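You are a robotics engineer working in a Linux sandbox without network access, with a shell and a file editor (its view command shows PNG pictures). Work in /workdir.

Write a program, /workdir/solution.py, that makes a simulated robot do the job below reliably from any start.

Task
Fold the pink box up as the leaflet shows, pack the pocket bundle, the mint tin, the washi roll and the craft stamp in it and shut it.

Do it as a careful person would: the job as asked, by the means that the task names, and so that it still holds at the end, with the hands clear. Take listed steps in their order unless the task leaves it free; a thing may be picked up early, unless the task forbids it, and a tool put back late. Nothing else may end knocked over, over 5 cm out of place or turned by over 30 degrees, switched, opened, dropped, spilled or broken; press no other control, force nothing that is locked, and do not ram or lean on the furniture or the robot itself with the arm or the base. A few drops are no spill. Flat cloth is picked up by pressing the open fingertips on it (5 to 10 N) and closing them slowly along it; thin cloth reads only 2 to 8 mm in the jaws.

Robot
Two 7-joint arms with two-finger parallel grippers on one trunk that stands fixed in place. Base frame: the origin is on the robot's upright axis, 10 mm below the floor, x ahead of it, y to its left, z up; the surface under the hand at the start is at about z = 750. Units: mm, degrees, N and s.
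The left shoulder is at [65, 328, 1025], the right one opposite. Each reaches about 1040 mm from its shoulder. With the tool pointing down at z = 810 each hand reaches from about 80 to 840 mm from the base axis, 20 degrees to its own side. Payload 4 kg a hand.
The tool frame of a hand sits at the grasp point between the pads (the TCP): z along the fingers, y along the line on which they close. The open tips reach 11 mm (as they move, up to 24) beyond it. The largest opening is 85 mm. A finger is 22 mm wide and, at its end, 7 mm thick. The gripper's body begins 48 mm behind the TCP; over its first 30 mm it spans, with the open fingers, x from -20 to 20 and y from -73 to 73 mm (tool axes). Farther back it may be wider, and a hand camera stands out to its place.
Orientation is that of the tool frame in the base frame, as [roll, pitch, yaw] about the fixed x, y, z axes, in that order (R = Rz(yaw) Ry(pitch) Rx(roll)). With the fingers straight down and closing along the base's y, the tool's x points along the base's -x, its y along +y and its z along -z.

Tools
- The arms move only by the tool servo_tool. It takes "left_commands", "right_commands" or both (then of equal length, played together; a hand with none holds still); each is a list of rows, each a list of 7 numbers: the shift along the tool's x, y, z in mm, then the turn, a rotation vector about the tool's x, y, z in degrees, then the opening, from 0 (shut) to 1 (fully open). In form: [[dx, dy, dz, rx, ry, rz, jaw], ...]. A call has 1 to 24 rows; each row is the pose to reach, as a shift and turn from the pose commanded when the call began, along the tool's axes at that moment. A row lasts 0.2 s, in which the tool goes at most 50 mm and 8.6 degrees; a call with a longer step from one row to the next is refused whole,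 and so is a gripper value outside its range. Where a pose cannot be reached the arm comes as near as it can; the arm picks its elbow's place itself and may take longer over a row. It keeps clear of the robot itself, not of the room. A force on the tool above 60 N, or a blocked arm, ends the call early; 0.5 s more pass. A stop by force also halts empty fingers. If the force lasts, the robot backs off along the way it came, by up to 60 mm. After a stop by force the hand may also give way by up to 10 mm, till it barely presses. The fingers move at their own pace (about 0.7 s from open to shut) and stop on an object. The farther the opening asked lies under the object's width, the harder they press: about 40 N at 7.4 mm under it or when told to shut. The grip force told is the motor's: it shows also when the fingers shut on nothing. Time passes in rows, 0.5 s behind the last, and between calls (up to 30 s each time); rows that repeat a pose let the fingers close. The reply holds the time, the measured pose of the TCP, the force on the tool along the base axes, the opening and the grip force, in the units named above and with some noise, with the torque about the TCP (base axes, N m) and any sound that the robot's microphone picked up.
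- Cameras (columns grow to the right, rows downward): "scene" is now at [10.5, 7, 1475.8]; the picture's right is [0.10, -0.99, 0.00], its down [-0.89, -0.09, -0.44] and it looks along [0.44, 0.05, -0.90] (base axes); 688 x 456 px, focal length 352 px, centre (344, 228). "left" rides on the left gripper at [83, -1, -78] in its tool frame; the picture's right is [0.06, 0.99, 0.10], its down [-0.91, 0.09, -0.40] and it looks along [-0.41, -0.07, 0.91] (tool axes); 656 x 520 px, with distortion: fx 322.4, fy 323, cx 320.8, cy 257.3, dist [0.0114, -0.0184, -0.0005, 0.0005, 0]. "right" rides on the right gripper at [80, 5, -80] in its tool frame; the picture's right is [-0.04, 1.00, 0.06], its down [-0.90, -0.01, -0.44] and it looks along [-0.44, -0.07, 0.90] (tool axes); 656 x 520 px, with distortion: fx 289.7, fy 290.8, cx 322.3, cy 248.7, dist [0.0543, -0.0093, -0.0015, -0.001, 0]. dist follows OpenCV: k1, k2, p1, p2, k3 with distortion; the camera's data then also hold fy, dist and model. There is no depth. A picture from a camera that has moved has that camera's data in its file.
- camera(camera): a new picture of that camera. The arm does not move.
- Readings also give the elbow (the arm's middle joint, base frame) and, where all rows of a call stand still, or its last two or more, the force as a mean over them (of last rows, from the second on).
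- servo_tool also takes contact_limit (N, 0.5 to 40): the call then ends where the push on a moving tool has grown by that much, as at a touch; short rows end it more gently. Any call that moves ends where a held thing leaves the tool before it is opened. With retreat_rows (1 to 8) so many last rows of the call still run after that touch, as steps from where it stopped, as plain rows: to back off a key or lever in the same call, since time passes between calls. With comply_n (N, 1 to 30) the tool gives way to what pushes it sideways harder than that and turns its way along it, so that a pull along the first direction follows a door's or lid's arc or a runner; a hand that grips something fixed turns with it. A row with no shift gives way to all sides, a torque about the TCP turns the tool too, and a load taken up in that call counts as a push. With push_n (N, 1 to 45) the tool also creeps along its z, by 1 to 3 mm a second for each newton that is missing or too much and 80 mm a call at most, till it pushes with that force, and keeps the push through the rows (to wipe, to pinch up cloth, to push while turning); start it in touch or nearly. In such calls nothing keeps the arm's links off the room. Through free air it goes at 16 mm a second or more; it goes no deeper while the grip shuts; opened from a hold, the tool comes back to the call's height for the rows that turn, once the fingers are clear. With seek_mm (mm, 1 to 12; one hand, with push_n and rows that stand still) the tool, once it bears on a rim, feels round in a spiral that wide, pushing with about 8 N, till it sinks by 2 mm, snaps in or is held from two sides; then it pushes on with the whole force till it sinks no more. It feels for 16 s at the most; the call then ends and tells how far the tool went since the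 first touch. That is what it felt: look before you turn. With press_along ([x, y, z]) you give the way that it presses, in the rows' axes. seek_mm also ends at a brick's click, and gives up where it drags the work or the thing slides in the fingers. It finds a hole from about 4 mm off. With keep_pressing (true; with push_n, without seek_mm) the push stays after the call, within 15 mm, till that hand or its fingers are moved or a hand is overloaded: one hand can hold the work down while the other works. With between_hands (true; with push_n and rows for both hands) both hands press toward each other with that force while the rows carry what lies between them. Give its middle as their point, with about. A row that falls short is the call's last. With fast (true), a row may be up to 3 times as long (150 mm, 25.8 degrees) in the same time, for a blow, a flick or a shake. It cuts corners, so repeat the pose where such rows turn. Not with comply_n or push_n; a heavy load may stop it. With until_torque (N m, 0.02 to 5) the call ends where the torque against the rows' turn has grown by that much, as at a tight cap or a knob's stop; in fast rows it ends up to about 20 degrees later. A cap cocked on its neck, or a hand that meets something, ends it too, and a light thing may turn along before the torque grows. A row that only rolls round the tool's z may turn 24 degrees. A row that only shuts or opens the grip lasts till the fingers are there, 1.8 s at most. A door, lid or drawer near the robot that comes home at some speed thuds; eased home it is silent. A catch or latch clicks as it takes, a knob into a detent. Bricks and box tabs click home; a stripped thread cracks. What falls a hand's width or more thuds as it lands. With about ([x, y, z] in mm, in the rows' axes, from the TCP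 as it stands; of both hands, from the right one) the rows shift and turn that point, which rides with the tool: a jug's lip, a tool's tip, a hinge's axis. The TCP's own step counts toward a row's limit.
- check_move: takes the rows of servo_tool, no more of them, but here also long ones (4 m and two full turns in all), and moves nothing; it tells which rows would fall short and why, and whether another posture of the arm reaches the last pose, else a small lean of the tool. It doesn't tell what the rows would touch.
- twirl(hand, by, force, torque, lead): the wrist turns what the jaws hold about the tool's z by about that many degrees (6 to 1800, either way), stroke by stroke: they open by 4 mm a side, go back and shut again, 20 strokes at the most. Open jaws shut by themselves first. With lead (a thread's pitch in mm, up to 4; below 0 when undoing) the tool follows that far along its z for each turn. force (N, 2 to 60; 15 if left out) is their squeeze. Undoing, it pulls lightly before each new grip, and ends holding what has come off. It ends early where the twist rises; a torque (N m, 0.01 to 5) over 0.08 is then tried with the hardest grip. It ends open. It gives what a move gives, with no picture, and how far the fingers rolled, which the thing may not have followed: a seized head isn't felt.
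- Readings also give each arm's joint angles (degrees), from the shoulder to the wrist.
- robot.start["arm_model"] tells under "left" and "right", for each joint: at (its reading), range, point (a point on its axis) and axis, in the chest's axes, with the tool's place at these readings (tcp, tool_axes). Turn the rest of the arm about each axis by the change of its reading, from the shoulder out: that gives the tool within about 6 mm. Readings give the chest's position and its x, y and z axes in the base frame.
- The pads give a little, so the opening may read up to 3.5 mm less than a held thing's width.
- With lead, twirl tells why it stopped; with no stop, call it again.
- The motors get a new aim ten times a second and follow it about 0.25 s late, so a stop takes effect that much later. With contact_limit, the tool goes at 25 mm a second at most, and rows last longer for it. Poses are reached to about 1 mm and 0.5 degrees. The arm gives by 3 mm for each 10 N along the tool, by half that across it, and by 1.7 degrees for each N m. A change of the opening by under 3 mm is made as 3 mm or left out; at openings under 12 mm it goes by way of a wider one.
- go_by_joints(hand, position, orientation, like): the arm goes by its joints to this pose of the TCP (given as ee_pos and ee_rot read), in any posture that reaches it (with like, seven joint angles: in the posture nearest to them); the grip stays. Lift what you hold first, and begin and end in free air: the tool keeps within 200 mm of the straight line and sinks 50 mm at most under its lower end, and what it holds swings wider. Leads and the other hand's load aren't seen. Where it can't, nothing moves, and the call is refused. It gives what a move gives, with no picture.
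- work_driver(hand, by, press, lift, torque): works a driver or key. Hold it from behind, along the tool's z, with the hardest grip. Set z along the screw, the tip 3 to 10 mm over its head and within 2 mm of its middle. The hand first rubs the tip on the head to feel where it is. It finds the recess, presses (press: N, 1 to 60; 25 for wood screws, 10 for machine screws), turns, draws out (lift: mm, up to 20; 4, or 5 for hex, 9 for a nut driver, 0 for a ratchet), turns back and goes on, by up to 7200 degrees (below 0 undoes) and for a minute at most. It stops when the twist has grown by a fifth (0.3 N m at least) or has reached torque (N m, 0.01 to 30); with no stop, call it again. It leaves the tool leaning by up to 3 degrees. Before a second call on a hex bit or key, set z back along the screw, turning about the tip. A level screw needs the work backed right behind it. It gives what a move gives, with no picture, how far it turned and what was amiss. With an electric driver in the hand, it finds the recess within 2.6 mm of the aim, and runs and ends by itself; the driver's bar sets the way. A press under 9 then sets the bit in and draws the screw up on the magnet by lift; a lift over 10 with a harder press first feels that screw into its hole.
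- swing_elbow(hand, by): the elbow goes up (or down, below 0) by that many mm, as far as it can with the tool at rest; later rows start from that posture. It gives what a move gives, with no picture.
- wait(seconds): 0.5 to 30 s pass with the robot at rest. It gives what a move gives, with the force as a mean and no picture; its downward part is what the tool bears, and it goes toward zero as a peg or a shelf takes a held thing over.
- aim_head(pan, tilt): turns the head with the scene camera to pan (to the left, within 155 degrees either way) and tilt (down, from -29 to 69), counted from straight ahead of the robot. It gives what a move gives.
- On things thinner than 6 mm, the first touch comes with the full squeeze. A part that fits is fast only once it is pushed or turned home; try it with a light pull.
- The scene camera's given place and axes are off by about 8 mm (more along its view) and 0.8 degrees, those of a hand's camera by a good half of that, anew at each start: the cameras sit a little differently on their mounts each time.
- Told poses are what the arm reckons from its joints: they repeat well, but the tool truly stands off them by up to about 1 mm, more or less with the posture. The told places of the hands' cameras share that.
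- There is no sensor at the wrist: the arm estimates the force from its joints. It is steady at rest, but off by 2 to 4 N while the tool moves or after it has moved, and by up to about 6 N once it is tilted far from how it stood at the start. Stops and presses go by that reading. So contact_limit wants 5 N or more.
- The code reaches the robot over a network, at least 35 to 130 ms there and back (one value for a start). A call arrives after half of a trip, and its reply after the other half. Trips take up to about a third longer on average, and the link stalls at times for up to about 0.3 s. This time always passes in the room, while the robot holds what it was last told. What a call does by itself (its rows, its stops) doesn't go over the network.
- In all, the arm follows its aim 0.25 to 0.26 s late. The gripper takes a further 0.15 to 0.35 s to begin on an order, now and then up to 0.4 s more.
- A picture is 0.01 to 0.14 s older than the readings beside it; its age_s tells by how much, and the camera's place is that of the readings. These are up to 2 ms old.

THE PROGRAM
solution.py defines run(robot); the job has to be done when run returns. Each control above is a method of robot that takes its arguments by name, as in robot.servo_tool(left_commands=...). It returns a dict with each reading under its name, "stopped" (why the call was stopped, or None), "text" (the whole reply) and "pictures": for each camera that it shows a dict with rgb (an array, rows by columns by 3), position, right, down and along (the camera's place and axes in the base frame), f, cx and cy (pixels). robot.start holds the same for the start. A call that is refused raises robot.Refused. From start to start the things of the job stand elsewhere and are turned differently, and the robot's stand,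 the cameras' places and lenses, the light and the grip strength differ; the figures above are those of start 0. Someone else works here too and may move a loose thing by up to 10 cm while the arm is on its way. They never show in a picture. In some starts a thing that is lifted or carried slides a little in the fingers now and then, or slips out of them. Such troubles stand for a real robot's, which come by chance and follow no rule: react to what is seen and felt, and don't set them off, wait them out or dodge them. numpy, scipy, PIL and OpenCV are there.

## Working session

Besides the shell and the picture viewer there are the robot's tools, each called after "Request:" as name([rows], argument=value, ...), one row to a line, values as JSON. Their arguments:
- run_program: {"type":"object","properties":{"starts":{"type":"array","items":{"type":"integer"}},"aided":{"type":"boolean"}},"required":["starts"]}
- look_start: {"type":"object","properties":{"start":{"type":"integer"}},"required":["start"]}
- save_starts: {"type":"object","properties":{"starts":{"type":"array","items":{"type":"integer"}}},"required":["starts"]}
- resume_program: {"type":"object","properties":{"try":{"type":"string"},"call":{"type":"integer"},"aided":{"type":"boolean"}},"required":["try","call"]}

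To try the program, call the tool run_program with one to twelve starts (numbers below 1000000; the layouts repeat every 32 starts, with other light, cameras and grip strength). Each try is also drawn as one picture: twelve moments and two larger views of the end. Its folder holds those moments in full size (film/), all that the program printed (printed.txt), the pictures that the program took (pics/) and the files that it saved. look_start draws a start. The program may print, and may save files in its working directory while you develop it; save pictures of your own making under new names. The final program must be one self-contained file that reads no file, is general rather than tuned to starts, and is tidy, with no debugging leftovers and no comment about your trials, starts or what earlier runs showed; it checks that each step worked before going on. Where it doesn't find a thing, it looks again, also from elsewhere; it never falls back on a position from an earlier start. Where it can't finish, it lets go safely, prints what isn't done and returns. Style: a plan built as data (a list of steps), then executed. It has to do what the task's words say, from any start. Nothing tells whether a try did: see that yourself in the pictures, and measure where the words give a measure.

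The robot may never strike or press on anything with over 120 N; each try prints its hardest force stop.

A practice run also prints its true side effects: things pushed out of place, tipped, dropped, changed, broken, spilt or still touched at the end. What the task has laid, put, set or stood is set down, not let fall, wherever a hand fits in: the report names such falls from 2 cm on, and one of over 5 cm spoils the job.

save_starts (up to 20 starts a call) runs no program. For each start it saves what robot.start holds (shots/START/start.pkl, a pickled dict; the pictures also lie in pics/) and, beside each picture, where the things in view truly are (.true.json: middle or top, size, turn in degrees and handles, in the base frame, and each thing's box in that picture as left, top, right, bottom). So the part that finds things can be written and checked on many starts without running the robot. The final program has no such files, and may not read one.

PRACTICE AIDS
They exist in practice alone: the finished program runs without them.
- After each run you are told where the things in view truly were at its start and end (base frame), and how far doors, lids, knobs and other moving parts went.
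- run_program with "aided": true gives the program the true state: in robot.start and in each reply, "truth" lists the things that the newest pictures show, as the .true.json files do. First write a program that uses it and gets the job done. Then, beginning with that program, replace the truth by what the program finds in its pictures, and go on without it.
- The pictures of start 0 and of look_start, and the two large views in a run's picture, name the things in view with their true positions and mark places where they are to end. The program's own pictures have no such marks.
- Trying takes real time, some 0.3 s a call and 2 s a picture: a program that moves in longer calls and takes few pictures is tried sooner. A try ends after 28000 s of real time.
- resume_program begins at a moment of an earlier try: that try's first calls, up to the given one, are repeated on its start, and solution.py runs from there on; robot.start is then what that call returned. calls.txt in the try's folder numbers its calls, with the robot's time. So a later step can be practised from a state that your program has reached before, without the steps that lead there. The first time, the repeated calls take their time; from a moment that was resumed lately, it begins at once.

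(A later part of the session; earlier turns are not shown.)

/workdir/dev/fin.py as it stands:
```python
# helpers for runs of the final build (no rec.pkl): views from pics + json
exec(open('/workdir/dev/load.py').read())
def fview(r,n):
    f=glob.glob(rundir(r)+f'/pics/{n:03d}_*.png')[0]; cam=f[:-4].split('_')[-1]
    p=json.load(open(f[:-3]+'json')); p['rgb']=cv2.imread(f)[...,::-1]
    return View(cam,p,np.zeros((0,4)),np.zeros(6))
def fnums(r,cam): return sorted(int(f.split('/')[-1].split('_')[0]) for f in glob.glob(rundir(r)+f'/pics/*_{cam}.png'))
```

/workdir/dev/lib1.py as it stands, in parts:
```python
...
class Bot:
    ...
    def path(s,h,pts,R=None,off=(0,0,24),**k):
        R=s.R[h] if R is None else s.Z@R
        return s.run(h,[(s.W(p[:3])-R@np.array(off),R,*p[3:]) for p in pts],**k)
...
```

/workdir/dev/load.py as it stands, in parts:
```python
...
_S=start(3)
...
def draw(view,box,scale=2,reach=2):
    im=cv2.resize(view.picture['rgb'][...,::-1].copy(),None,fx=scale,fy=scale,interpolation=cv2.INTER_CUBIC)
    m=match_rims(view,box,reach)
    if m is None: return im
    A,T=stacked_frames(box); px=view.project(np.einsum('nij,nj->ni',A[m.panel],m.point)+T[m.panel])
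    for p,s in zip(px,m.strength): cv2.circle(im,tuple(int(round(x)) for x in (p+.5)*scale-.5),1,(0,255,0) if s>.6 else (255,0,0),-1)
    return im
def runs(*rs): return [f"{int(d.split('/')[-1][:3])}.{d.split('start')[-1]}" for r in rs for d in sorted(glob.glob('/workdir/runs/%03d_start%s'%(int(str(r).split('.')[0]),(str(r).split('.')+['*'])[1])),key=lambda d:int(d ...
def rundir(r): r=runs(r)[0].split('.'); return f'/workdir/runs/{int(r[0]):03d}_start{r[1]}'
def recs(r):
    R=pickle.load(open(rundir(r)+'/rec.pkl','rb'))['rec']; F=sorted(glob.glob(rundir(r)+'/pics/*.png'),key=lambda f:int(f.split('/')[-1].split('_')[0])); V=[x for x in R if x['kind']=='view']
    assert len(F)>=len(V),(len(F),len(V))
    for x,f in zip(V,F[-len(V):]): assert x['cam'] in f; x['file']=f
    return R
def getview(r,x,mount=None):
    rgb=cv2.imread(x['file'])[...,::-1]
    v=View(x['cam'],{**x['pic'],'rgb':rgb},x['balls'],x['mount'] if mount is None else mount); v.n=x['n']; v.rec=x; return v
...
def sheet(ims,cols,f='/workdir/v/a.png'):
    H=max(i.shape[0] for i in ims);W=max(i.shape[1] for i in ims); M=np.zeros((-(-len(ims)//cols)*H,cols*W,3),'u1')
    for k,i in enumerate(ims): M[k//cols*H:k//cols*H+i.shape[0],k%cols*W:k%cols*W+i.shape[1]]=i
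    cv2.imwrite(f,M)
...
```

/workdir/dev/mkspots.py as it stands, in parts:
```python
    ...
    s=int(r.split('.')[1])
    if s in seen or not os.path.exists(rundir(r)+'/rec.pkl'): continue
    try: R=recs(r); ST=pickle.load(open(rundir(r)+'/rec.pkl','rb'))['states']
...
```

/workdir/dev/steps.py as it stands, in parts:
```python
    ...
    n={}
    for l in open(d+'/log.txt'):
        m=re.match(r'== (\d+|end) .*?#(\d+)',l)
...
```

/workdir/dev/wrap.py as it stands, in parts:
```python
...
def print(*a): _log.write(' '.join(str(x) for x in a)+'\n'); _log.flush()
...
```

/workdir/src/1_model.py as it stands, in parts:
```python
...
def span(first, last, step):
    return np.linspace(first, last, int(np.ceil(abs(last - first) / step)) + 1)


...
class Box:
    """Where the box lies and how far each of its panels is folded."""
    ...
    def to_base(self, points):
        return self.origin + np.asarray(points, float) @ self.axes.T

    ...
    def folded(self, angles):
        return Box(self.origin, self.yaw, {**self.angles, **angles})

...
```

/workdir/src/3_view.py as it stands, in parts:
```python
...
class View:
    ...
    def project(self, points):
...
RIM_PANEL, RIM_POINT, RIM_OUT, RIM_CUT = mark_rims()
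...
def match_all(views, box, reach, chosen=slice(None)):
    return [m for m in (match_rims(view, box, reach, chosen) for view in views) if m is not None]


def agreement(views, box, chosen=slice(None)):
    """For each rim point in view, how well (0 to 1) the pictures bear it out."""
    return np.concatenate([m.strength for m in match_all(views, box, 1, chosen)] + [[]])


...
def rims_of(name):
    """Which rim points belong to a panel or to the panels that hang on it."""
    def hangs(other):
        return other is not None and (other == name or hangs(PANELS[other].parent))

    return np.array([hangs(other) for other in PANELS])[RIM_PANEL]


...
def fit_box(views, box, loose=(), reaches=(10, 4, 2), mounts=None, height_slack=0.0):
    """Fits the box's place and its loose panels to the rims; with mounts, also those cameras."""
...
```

```bash
cd /workdir && cat > /tmp/b.py <<'E'
exec(open('/workdir/dev/fin.py').read())
print(_S['arm_model']['left']['range'])
r='86.1139'; R=recs(r); V={x['n']:x for x in R if x['kind']=='view'}; ims=[]
for n in (139,147):
    x=[x for x in R if x['kind']=='look' and x['views'][-1]==n][0]
    vs=[getview(r,V[k]) for k in x['views']]
    b=fit_box(vs,Box(**x['before']),x['loose'],(12,5)); name=x['panels'][0]
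    print({k:round(v) for k,v in b.angles.items() if v})
    for v in vs: print(v.camera,[(a,len(g),round(float((g-.4).sum()),1)) for a in (-9,0,3,6,9,30,60,81,87,90,93,99,105) for g in [agreement([v],b.folded({name:a}),rims_of(name))]])
    ims+=[draw(v,Box(**x['after']),1) if v.camera!='scene' else draw(v,Box(**x['after']),3)[450:970,800:1450] for v in vs]
sheet(ims,3)
E
python3 /tmp/b.py
```

```text
[[-175.0, 175.0], [-126.0, 126.0], [-175.0, 175.0], [2.0, 145.0], [-175.0, 175.0], [-117.0, 117.0], [-175.0, 175.0]]
{'near side': 83, 'near front ear': -11, 'near back ear': 86, 'far side': 80, 'far front ear': 92, 'far back ear': 91}
scene [(-9, 0, 0.0), (0, 0, 0.0), (3, 0, 0.0), (6, 0, 0.0), (9, 0, 0.0), (30, 0, 0.0), (60, 0, 0.0), (81, 2, -0.2), (87, 3, 0.1), (90, 3, 0.6), (93, 3, 0.7), (99, 3, 0.7), (105, 3, -0.7)]
left [(-9, 13, -3.8), (0, 7, 3.0), (3, 7, 4.2), (6, 7, 4.2), (9, 7, 3.4), (30, 5, -2.0), (60, 7, -2.8), (81, 7, -1.8), (87, 7, -0.0), (90, 7, 3.3), (93, 7, 3.4), (99, 7, 0.9), (105, 7, -0.8)]
right [(-9, 0, 0.0), (0, 0, 0.0), (3, 0, 0.0), (6, 0, 0.0), (9, 0, 0.0), (30, 0, 0.0), (60, 0, 0.0), (81, 0, 0.0), (87, 0, 0.0), (90, 0, 0.0), (93, 0, 0.0), (99, 0, 0.0), (105, 0, 0.0)]
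{'near side': 83, 'near front ear': -11, 'near back ear': 87, 'far side': 80, 'far front ear': 98, 'far back ear': 91}
scene [(-9, 0, 0.0), (0, 0, 0.0), (3, 0, 0.0), (6, 0, 0.0), (9, 0, 0.0), (30, 0, 0.0), (60, 0, 0.0), (81, 2, 0.2), (87, 3, -0.2), (90, 3, -0.2), (93, 3, 1.2), (99, 3, 1.8), (105, 3, 1.8)]
left [(-9, 13, -3.8), (0, 7, 3.0), (3, 6, 3.6), (6, 7, 4.2), (9, 7, 3.7), (30, 5, -2.0), (60, 7, -2.8), (81, 7, -2.1), (87, 7, -1.9), (90, 7, -1.2), (93, 7, -0.1), (99, 7, 3.6), (105, 7, 1.4)]
right [(-9, 0, 0.0), (0, 0, 0.0), (3, 0, 0.0), (6, 0, 0.0), (9, 0, 0.0), (30, 0, 0.0), (60, 0, 0.0), (81, 0, 0.0), (87, 0, 0.0), (90, 0, 0.0), (93, 0, 0.0), (99, 0, 0.0), (105, 0, 0.0)]
```

View /workdir/v/a.png

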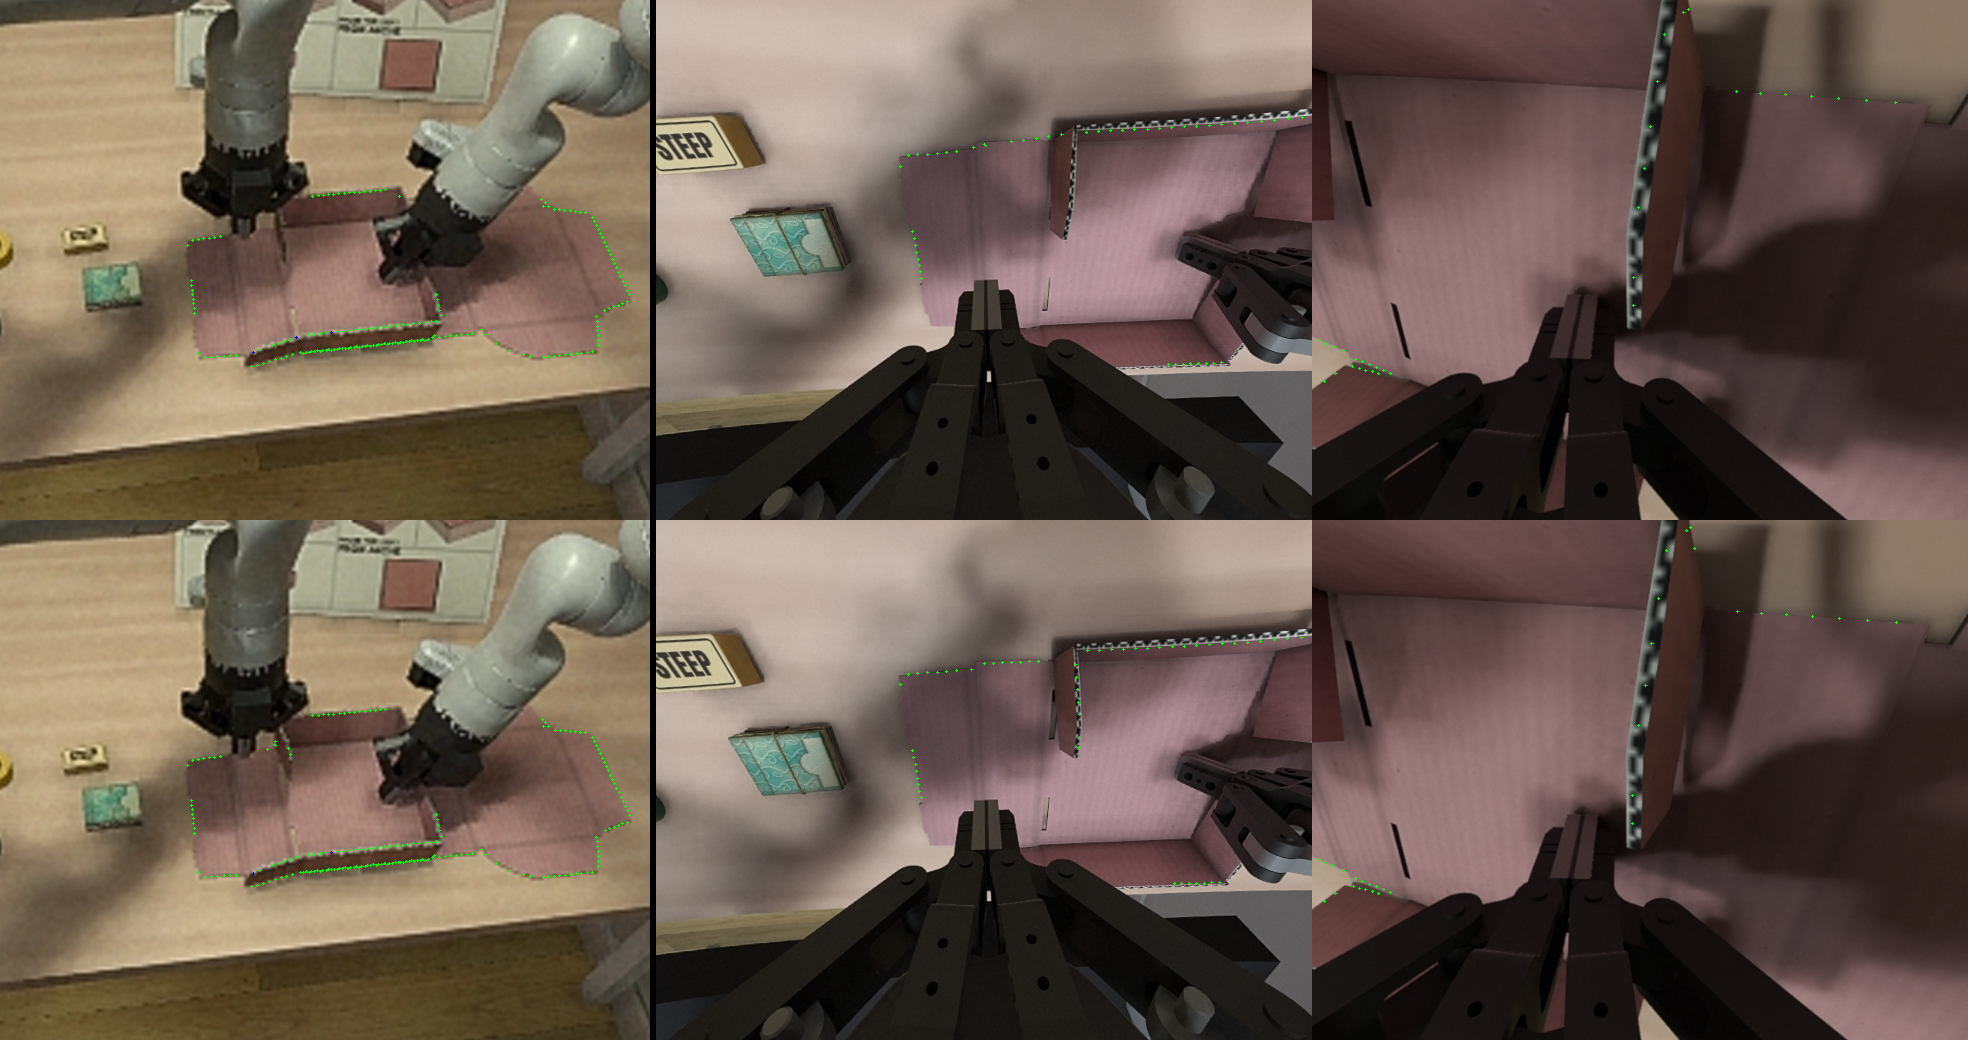

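```bash
cd /workdir && cat > dev/tscan.py <<'E'
exec(open('/workdir/dev/fin.py').read())
cv2.setNumThreads(1)
part=int(sys.argv[1]); out=[]; seen=set(); todo=[]
for r in runs(*range(56,87))[::-1]:
    s=int(r.split('.')[1])
    if s in seen or not os.path.exists(rundir(r)+'/rec.pkl'): continue
    if '== 0 ' not in open(rundir(r)+'/log.txt').read(): continue
    seen.add(s); todo.append(r)
for r in todo[:44][part::2]:
    R=recs(r); V={x['n']:x for x in R if x['kind']=='view'}
    for x in R:
        if x['kind']!='look' or not x['panels']: continue
        vs=[getview(r,V[k]) for k in x['views']]; b=Box(**x['after'])
        for name in x['panels']:
            A=span(-30 if 'ear' in name else 0,126,3); own=np.unique(RIM_PANEL[rims_of(name)]); S=[]
            for a in A:
                ms=match_all(vs,b.folded({name:a}),1); st=np.concatenate([m.strength for m in ms]); o=np.isin(np.concatenate([m.panel for m in ms]),own)
                S.append((st[o].sum(),o.sum(),st[~o].sum(),(~o).sum()))
            out.append(dict(r=r,n=x['views'][-1],name=name,A=A,S=np.array(S),got=b.angles[name],exp=x['before']['angles'][name],true=x['true'] and name in x['fresh'] and x['true']['angles'][name]))
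    pickle.dump(out,open(f'dev/scan{part}.pkl','wb'))
E
export OMP_NUM_THREADS=1 OPENBLAS_NUM_THREADS=1; time (python3 dev/tscan.py 0 & python3 dev/tscan.py 1; wait)
```

```text
Still running in the background as job /tmp/bash_jobs.1000/15dace34033a (pid 19106).
```

```bash
cd /workdir && cat /tmp/bash_jobs.1000/15dace34033a/stderr | tail -5; cat > /tmp/b.py <<'E'
import pickle,numpy as np
D=sum((pickle.load(open(f'dev/scan{k}.pkl','rb')) for k in (0,1)),[]); print(len(D))
M={}
for d in D:
    S,A=d['S'],d['A']; own=S[:,0]-.4*S[:,1]; oth=S[:,2]-.4*S[:,3]
    ref=d['got'] if not (d['r']=='86.1139' and d['n']==139) else 92
    ch=[A[np.argmax(own+w*oth)] for w in (0,.5,1)]
    if max(abs(c-ref) for c in ch)>12: print(d['r'],d['n'],d['name'],'exp %.0f got %.0f'%(d['exp'],d['got']),d['true'],ch) if len(M.setdefault('p'+d['name'],[]))<4 else 0; M['p'+d['name']].append(1)
    near=abs(A-ref)<=15
    M.setdefault((d['name'],'up' if ref>55 else 'mid' if ref>14 else 'flat'),[]).append([(own+w*oth)[near].max()-(own+w*oth)[~near].max() for w in (0,.5,1)])
for k,v in M.items():
    if isinstance(k,str): print(k,len(v)); continue
    v=np.array(v); print(k,len(v),'min',v.min(0).round(1),'p10',np.percentile(v,10,0).round(1),'med',np.median(v,0).round(1))
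E
python3 /tmp/b.py
```

```text
real	12m14.929s
user	23m38.447s
sys	0m2.822s
1494
86.1150 235 near wing exp 25 got 14 None [np.float64(0.0), np.float64(0.0), np.float64(0.0)]
86.1139 139 far front ear exp 90 got 5 None [np.float64(3.0), np.float64(93.0), np.float64(93.0)]
86.1126 236 near wing exp 25 got 17 None [np.float64(9.0), np.float64(30.0), np.float64(30.0)]
86.1085 101 far back ear exp -8 got -14 None [np.float64(0.0), np.float64(-18.0), np.float64(-18.0)]
86.1085 235 near wing exp 25 got 12 None [np.float64(3.0), np.float64(24.0), np.float64(24.0)]
86.1026 245 near wing exp 25 got 10 None [np.float64(0.0), np.float64(24.0), np.float64(24.0)]
76.169 101 far back ear exp -12 got 2 -11.9 [np.float64(0.0), np.float64(-27.0), np.float64(-27.0)]
76.164 101 far back ear exp -11 got 2 -9.0 [np.float64(-3.0), np.float64(-21.0), np.float64(-21.0)]
74.161 189 wall top exp 45 got 36 20.5 [np.float64(36.0), np.float64(36.0), np.float64(48.0)]
72.155 101 far back ear exp -9 got -12 -6.9 [np.float64(0.0), np.float64(-18.0), np.float64(-24.0)]
72.149 183 front wall exp 54 got 59 False [np.float64(45.0), np.float64(45.0), np.float64(45.0)]
72.149 183 wall top exp 45 got 36 10.8 [np.float64(21.0), np.float64(3.0), np.float64(3.0)]
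86.1031 190 wall top exp 45 got 37 None [np.float64(39.0), np.float64(39.0), np.float64(54.0)]
76.170 140 far front ear exp 90 got 3 89.6 [np.float64(6.0), np.float64(93.0), np.float64(93.0)]
71.146 152 far front ear exp 90 got 1 89.5 [np.float64(90.0), np.float64(90.0), np.float64(90.0)]
('near side', 'flat') 44 min [9.2 9.5 9.8] p10 [20.8 21.1 21.4] med [31.8 31.9 32. ]
('near side', 'mid') 46 min [4.  4.  3.8] p10 [4.8 4.8 4.8] med [12.7 12.6 12.8]
('near side', 'up') 44 min [37.6 36.8 35.4] p10 [42.1 40.2 38.7] med [48.3 46.9 45.2]
('far side', 'flat') 44 min [21.1 21.7 22.3] p10 [26.6 28.1 28. ] med [29.9 31.  31.5]
('far side', 'mid') 44 min [19.5 19.2 18.9] p10 [23.4 23.1 22.8] med [29.7 29.3 28.9]
('far side', 'up') 44 min [10.9 11.3 11.8] p10 [13.7 14.7 15.6] med [18.6 19.8 20.8]
('far back ear', 'flat') 44 min [-1.  -2.5 -3.5] p10 [ 0.3 -0.5 -1.3] med [1.8 1.6 1.8]
('far back ear', 'up') 44 min [2.1 5.1 4.1] p10 [3.6 5.8 4.8] med [4.8 7.1 6.7]
('near back ear', 'flat') 44 min [10.4 11.6 12.7] p10 [11.4 12.7 14.2] med [13.8 15.  16.3]
('near back ear', 'up') 44 min [6.2 7.1 7.7] p10 [6.5 7.5 8.5] med [ 8.1  9.3 10.5]
('far front ear', 'flat') 47 min [-0.  -2.5 -4.8] p10 [2.6 2.7 3.1] med [6.3 6.8 7.2]
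('far front ear', 'up') 45 min [-0.1  0.8  0.5] p10 [0.5 1.7 2.7] med [1.7 4.2 5.7]
('near front ear', 'flat') 44 min [11.  10.9 10.6] p10 [12.6 13.4 13.5] med [15.4 16.6 17.4]
('near front ear', 'up') 44 min [6.6 8.1 8.1] p10 [ 7.8  9.8 10.5] med [10.7 12.2 12.9]
('inner wall', 'flat') 44 min [3.7 3.7 3.7] p10 [4.8 5.2 5.6] med [7.6 8.  8.4]
('inner wall', 'mid') 44 min [1.4 1.4 1.4] p10 [2.7 2.9 3.1] med [8.4 8.1 8. ]
('front wall', 'mid') 43 min [ 4.4 16.8 29.3] p10 [46.  50.1 47.2] med [71.6 80.6 79. ]
('wall top', 'mid') 44 min [  1.4  -2.3 -12.3] p10 [17.7  8.1  1.2] med [22.1 19.3 15.5]
('front wall', 'up') 45 min [28.5 27.3 19.1] p10 [36.2 32.4 25.4] med [48.4 44.6 38. ]
('near wing', 'flat') 71 min [ 0.  -0.3 -0.6] p10 [0. 0. 0.] med [0.7 0.7 0.7]
pnear wing 23
('near wing', 'mid') 53 min [ 0.  -0.3 -0.6] p10 [0.  0.2 0.4] med [0.9 1.2 1.3]
('near wing', 'up') 44 min [5.3 5.3 5.3] p10 [6.2 6.2 6.2] med [10.8 10.   9.9]
('far wing', 'flat') 44 min [5.7 5.7 5.7] p10 [8.7 8.7 8.7] med [10.3 10.3 10.3]
('far wing', 'mid') 44 min [4.5 4.5 4.5] p10 [6.6 6.6 6.5] med [8.4 8.4 8.4]
('far wing', 'up') 44 min [2.6 2.6 2.6] p10 [7. 7. 7.] med [13.2 13.1 13. ]
('flap', 'flat') 44 min [31.3 31.2 31. ] p10 [32.2 32.  31.8] med [36.9 36.8 36.8]
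('flap', 'mid') 44 min [23.3 23.3 23.3] p10 [26.6 26.9 27.3] med [31.  31.3 31.5]
('flap', 'up') 44 min [ 8.2 11.1 12.2] p10 [13.  16.4 16.3] med [15.7 21.  21.7]
('back wall', 'flat') 44 min [97.7 97.7 97.7] p10 [112.  112.4 112.8] med [130.7 131.6 131.6]
('back wall', 'mid') 132 min [72.7 85.1 96.1] p10 [ 96.6 108.4 109.7] med [128.3 134.2 138.2]
('lid', 'flat') 44 min [61.8 73.6 85.4] p10 [ 66.5  86.5 103.8] med [ 96.5 116.2 136.8]
pfar front ear 3
pfar back ear 15
pwall top 3
pfront wall 1
```

```bash
cd /workdir && cat > /tmp/c.py <<'E'
exec(open('/workdir/dev/fin.py').read())
ims=[]
for r,n in (('86.1026',245),('86.1150',235),('86.1085',235)):
    R=recs(r); V={x['n']:x for x in R if x['kind']=='view'}
    x=[x for x in R if x['kind']=='look' and x['views'][-1]==n][0]
    vs=[getview(r,V[k]) for k in x['views']]
    b=Box(**x['after']); name=x['panels'][0]
    for v in vs: print(v.camera,*[f'{a}:{len(g)}/{(g-.4).sum():.1f}' for a in (0,6,12,18,24,30,36,45,55) for g in [agreement([v],b.folded({name:a}),rims_of(name))]])
    c=np.int32(vs[0].project(b.to_base((-100,-200,0)))*5)
    ims+=[draw(v,b,1)[:400] if v.camera!='scene' else draw(v,b,5)[c[1]-250:c[1]+150,c[0]-325:c[0]+325] for v in vs]
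sheet(ims,3)
E
python3 /tmp/c.py; grep -h "near wing=" runs/086*/log.txt | grep look | sed 's/.*near wing=//' | tr '\n' ' '; echo;  grep -h "near wing=" runs/07[0-6]*/log.txt | grep look | sed 's/.*near wing=//;s/ .*//' | tr '\n' ' '
```

```text
scene 0:21/12.6 6:21/12.6 12:21/12.6 18:21/12.6 24:21/12.6 30:21/12.6 36:21/10.9 45:15/-1.4 55:15/-3.1
left 0:21/12.6 6:21/12.6 12:21/12.6 18:21/12.6 24:21/12.6 30:21/12.6 36:21/12.1 45:21/11.3 55:21/5.0
right 0:0/0.0 6:0/0.0 12:0/0.0 18:0/0.0 24:0/0.0 30:0/0.0 36:0/0.0 45:0/0.0 55:0/0.0
scene 0:21/12.6 6:21/12.6 12:21/12.6 18:21/12.6 24:21/12.6 30:21/12.6 36:15/7.0 45:15/-1.6 55:15/-2.5
left 0:21/12.6 6:21/12.6 12:21/12.6 18:21/12.6 24:21/12.6 30:21/12.6 36:21/12.6 45:21/12.5 55:21/8.9
right 0:0/0.0 6:0/0.0 12:0/0.0 18:0/0.0 24:0/0.0 30:0/0.0 36:0/0.0 45:0/0.0 55:0/0.0
scene 0:21/12.6 6:21/12.6 12:21/12.6 18:21/12.6 24:21/12.6 30:21/12.6 36:21/9.9 45:15/-0.2 55:15/-2.9
left 0:21/12.5 6:21/12.6 12:21/12.6 18:21/12.6 24:21/12.6 30:21/12.3 36:21/11.5 45:21/10.5 55:21/1.1
right 0:0/0.0 6:0/0.0 12:0/0.0 18:0/0.0 24:0/0.0 30:0/0.0 36:0/0.0 45:0/0.0 55:0/0.0
-2 10 33 107 -1 20 97 -3 12 36 107 -3 10 34 101 -3 12 37 100 0 17 98 0 17 98 -3 10 35 108 0 15 36 108 -1 17 98 -2 14 34 97 -1 15 39 97 
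-3/0 12/17 37/36 99/97 -1/0 11/15 33/36 111/98 107/98 -2/0 11/15 35/34 106/97 -2/0 12/17 34/35 97/95 -0/0 16/18 32/34 97/95 -2/0 12/18 31/33 96/94 -2/0 10/15 34/35 108/98 -3/0 11/17 40/36 99/95 -2/0 10/16 28/33 107/97 -1/0 14/17 36/34 99/97 -4/0 10/18 30/33 99/95 -2/0 12/16 31/34 107/98 -1/0 11/17 37/34 100/97 0/0 17/19 96/95 0/0 15/19 33/36 97/95 0/0 14/16 34/35 96/94 -1/0 13/17 36/37 100/97 -2/0 13/15 32/34 108/98 -2/0 14/19 37/36 98/96 -1/0 14/18 32/35 98/96 -0/0 18/20 96/95 -2/0 12/16 35/36 105/98 2/0 17/18 96/95 -2/0 12/18 36/36 98/96 -0/0 13/17 32/34 97/96 -2/0 15/20 34/36 99/96 -0/0 15/19 36/36 97/96 -2/0 14/17 35/36 99/97 -0/0 17/18 107/98 -2/0 14/17 32/33 98/96 -1/0 13/17 36/36 98/97 1/0 19/18 99/99 -6/0 7/17 15/31 26/49 55/49 108/99 109/99 -2/0 14/18 36/36 96/94 -2/0 13/15 35/35 111/98 -2/0 14/17 36/37 97/95 1/0 15/15 33/34 99/98 -2/0 15/18 35/35 98/95 
```

View /workdir/v/a.png

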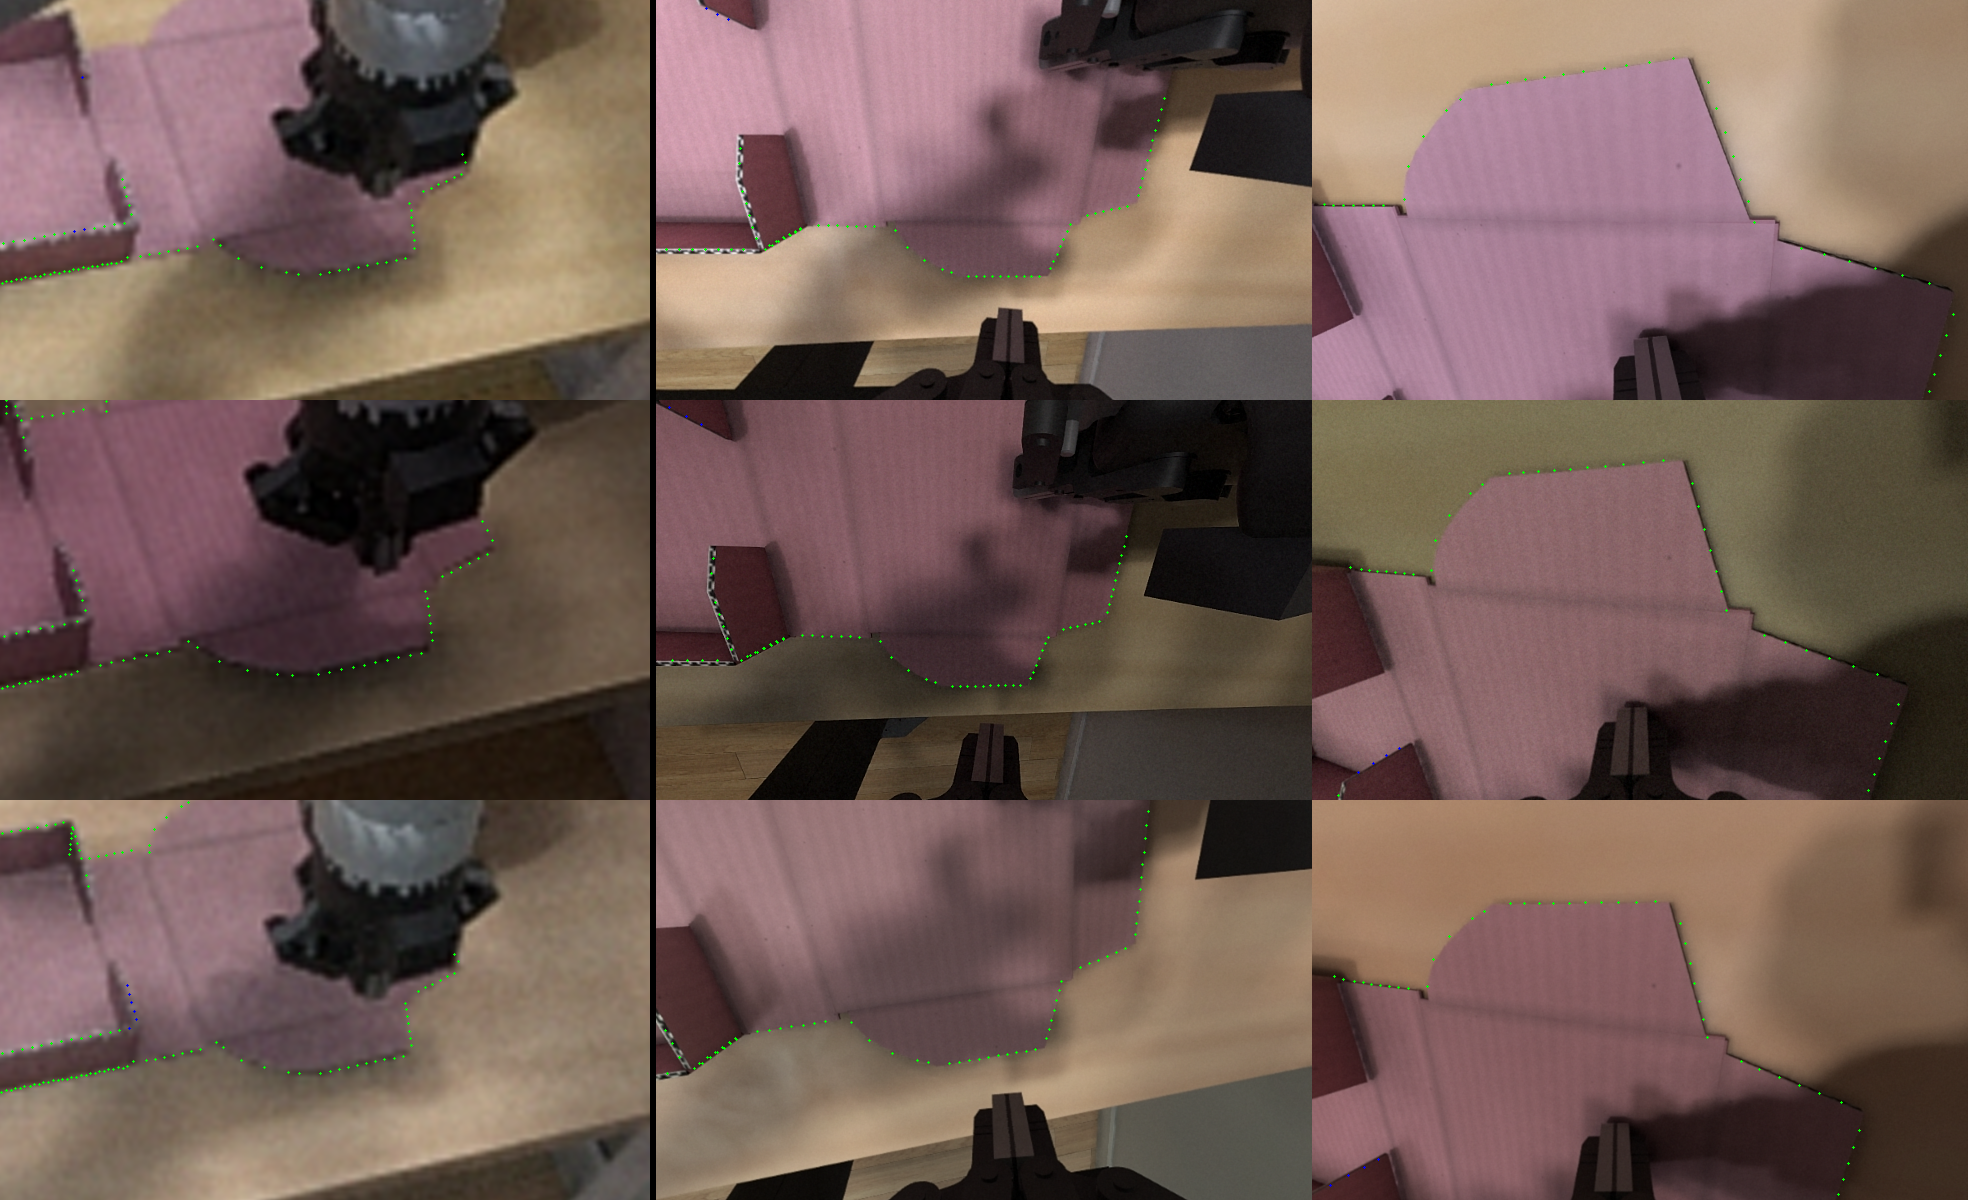

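```bash
cd /workdir && ls src dev | head -120 && wc -l src/*.py && cat dev/build.py
```

```text
dev:
L
build.py
cues.py
ed.py
exp_back.py
exp_close.py
exp_drop.py
exp_roll.py
exp_spots.py
exp_straddle.py
exp_sync.py
exp_t1.py
exp_wait.py
exp_wings.py
fin.py
fitc.py
flat.py
flatsum.py
joints.py
joints2.py
kin.py
lib0.py
lib1.py
lib2.py
lint.py
lk.py
load.py
log.sh
mkspots.py
mont.py
ortho.py
pics.py
relook.py
roll.py
scan0.pkl
scan1.pkl
slots.py
solution_063.py
solution_076.py
solution_077.py
spots.pkl
src_064
src_071
src_072
steps.py
surv.py
t.py
tab.py
tabley.py
tails.pkl
tails.py
things.py
tscan.py
tspots.py
tum.py
tum2.py
vis.py
wrap.py

src:
1_model.py
2_arms.py
3_view.py
4_table.py
5_job.py
6_fold.py
7_pack.py
8_plan.py
  143 src/1_model.py
  173 src/2_arms.py
  279 src/3_view.py
  316 src/4_table.py
  246 src/5_job.py
  328 src/6_fold.py
  237 src/7_pack.py
   43 src/8_plan.py
 1765 total
#!/usr/bin/env python3
# build.py final | [last=N] [cheat=1] [res=RUN:STEP] [tries=N] [extra=file]
import sys,glob,pickle,base64
a=dict(x.split('=') if '=' in x else (x,1) for x in sys.argv[1:])
s=''.join(open(f).read() for f in sorted(glob.glob('/workdir/src/[0-9]*.py')))
if 'final' not in a:
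    st=None
    if 'res' in a:
        r,k=a['res'].split(':'); d=glob.glob('/workdir/runs/%03d_start%s'%(int(r.split('.')[0]),(r.split('.')+['*'])[1]))[0]; b=pickle.load(open(d+'/rec.pkl','rb'))['states'][int(k)]
        st=base64.b64encode(b); print('resume',d.split('/')[-1],'call',pickle.loads(b)['n'])
    s+=open('/workdir/dev/wrap.py').read()+f"STATE={st!r}\nLAST={a.get('last')}\nCHEAT={a.get('cheat',0)}\n"+(f"TRIES={a['tries']}\n" if 'tries' in a else '')
    if 'extra' in a: s+=open(a['extra']).read()
compile(s,'s','exec'); open('/workdir/solution.py','w').write(s)
```

```bash
cd /workdir && grep -n "def scan_hinge" -A60 src/*.py | head -120; cat dev/tscan.py
```

```text
src/3_view.py:223:def scan_hinge(views, box, name, angles):
src/3_view.py-224-    """The box with this panel at the angle that the pictures bear out best."""
src/3_view.py-225-    rims = rims_of(name)
src/3_view.py-226-    return max((box.folded({name: angle}) for angle in angles),
src/3_view.py-227-               key=lambda trial: (agreement(views, trial, rims) - 0.4).sum())
src/3_view.py-228-
src/3_view.py-229-
src/3_view.py-230-def fit_box(views, box, loose=(), reaches=(10, 4, 2), mounts=None, height_slack=0.0):
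src/3_view.py-231-    """Fits the box's place and its loose panels to the rims; with mounts, also those cameras."""
src/3_view.py-232-    cameras = list(mounts or ())
src/3_view.py-233-    slack = vec(30, 30, height_slack, 10, *[8] * len(loose), *[s for name in cameras for s in MOUNT_SLACK[name]])
src/3_view.py-234-    first = 4 + len(loose)
src/3_view.py-235-    state = np.zeros(len(slack))
src/3_view.py-236-    state[first:] = vec(*[value for name in cameras for value in mounts[name]]) / slack[first:]
src/3_view.py-237-
src/3_view.py-238-    def apply(state):
src/3_view.py-239-        change = state * slack
src/3_view.py-240-        for name, mount in zip(cameras, change[first:].reshape(-1, 6)):
src/3_view.py-241-            mounts[name] = mount
src/3_view.py-242-        for view in views:
src/3_view.py-243-            if view.camera in cameras:
src/3_view.py-244-                view.remount(mounts[view.camera])
src/3_view.py-245-        angles = {name: box.angles[name] + more for name, more in zip(loose, change[4:])}
src/3_view.py-246-        return Box(box.origin + change[:3], box.yaw + change[3], {**box.angles, **angles})
src/3_view.py-247-
src/3_view.py-248-    def misses(state, matches):
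src/3_view.py-249-        axes, shift = stacked_frames(apply(state))
src/3_view.py-250-        parts = [3 * state]
src/3_view.py-251-        for m in matches:
src/3_view.py-252-            shown = m.view.project(np.einsum('nij,nj->ni', axes[m.panel], m.point) + shift[m.panel])
src/3_view.py-253-            miss = ((shown - m.pixel) * m.across).sum(1) / m.slack * (m.strength > 0.6)
src/3_view.py-254-            parts.append(np.sign(miss) * np.sqrt(np.log1p(miss ** 2)))
src/3_view.py-255-        return np.concatenate(parts)
src/3_view.py-256-
src/3_view.py-257-    for reach in reaches:
src/3_view.py-258-        matches = match_all(views, apply(state), reach)
src/3_view.py-259-        state = least_squares(misses, state, args=(matches,), max_nfev=15, ftol=1e-4).x
src/3_view.py-260-    return apply(state)
src/3_view.py-261-
src/3_view.py-262-
src/3_view.py-263-def search_box(view, box, radius, yaws):
src/3_view.py-264-    """The place and yaw at which the box's silhouette covers the pink in the picture best."""
src/3_view.py-265-    chart = Map(view, box.origin, radius + 330, 4)
src/3_view.py-266-    table = np.median(chart.pink[chart.seen & (norm(chart.points - box.origin) < 400)])
src/3_view.py-267-    pink = np.where(chart.seen, np.clip(chart.pink - table, 0, 0.5), np.float32(0.15))
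src/3_view.py-268-    margin = radius // 4
src/3_view.py-269-    best, found = -np.inf, box
src/3_view.py-270-    for yaw in box.yaw + np.asarray(yaws):
src/3_view.py-271-        inside = chart.covered_by(Box(box.origin, yaw, box.angles))
src/3_view.py-272-        around = chart.grown(inside, 25) & ~inside
src/3_view.py-273-        stencil = np.float32(inside / inside.sum() - around / around.sum())[margin:-margin, margin:-margin]
src/3_view.py-274-        _, score, _, (column, row) = cv2.minMaxLoc(cv2.matchTemplate(pink, stencil, cv2.TM_CCORR))
src/3_view.py-275-        if score > best:
src/3_view.py-276-            best, found = score, Box(box.origin + 4 * vec(row - margin, column - margin, 0), yaw, box.angles)
src/3_view.py-277-    return found
src/3_view.py-278-
src/3_view.py-279-
exec(open('/workdir/dev/fin.py').read())
cv2.setNumThreads(1)
part=int(sys.argv[1]); out=[]; seen=set(); todo=[]
for r in runs(*range(56,87))[::-1]:
    s=int(r.split('.')[1])
    if s in seen or not os.path.exists(rundir(r)+'/rec.pkl'): continue
    if '== 0 ' not in open(rundir(r)+'/log.txt').read(): continue
    seen.add(s); todo.append(r)
for r in todo[:44][part::2]:
    R=recs(r); V={x['n']:x for x in R if x['kind']=='view'}
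    for x in R:
        if x['kind']!='look' or not x['panels']: continue
        vs=[getview(r,V[k]) for k in x['views']]; b=Box(**x['after'])
        for name in x['panels']:
            A=span(-30 if 'ear' in name else 0,126,3); own=np.unique(RIM_PANEL[rims_of(name)]); S=[]
            for a in A:
                ms=match_all(vs,b.folded({name:a}),1); st=np.concatenate([m.strength for m in ms]); o=np.isin(np.concatenate([m.panel for m in ms]),own)
                S.append((st[o].sum(),o.sum(),st[~o].sum(),(~o).sum()))
            out.append(dict(r=r,n=x['views'][-1],name=name,A=A,S=np.array(S),got=b.angles[name],exp=x['before']['angles'][name],true=x['true'] and name in x['fresh'] and x['true']['angles'][name]))
    pickle.dump(out,open(f'dev/scan{part}.pkl','wb'))
```

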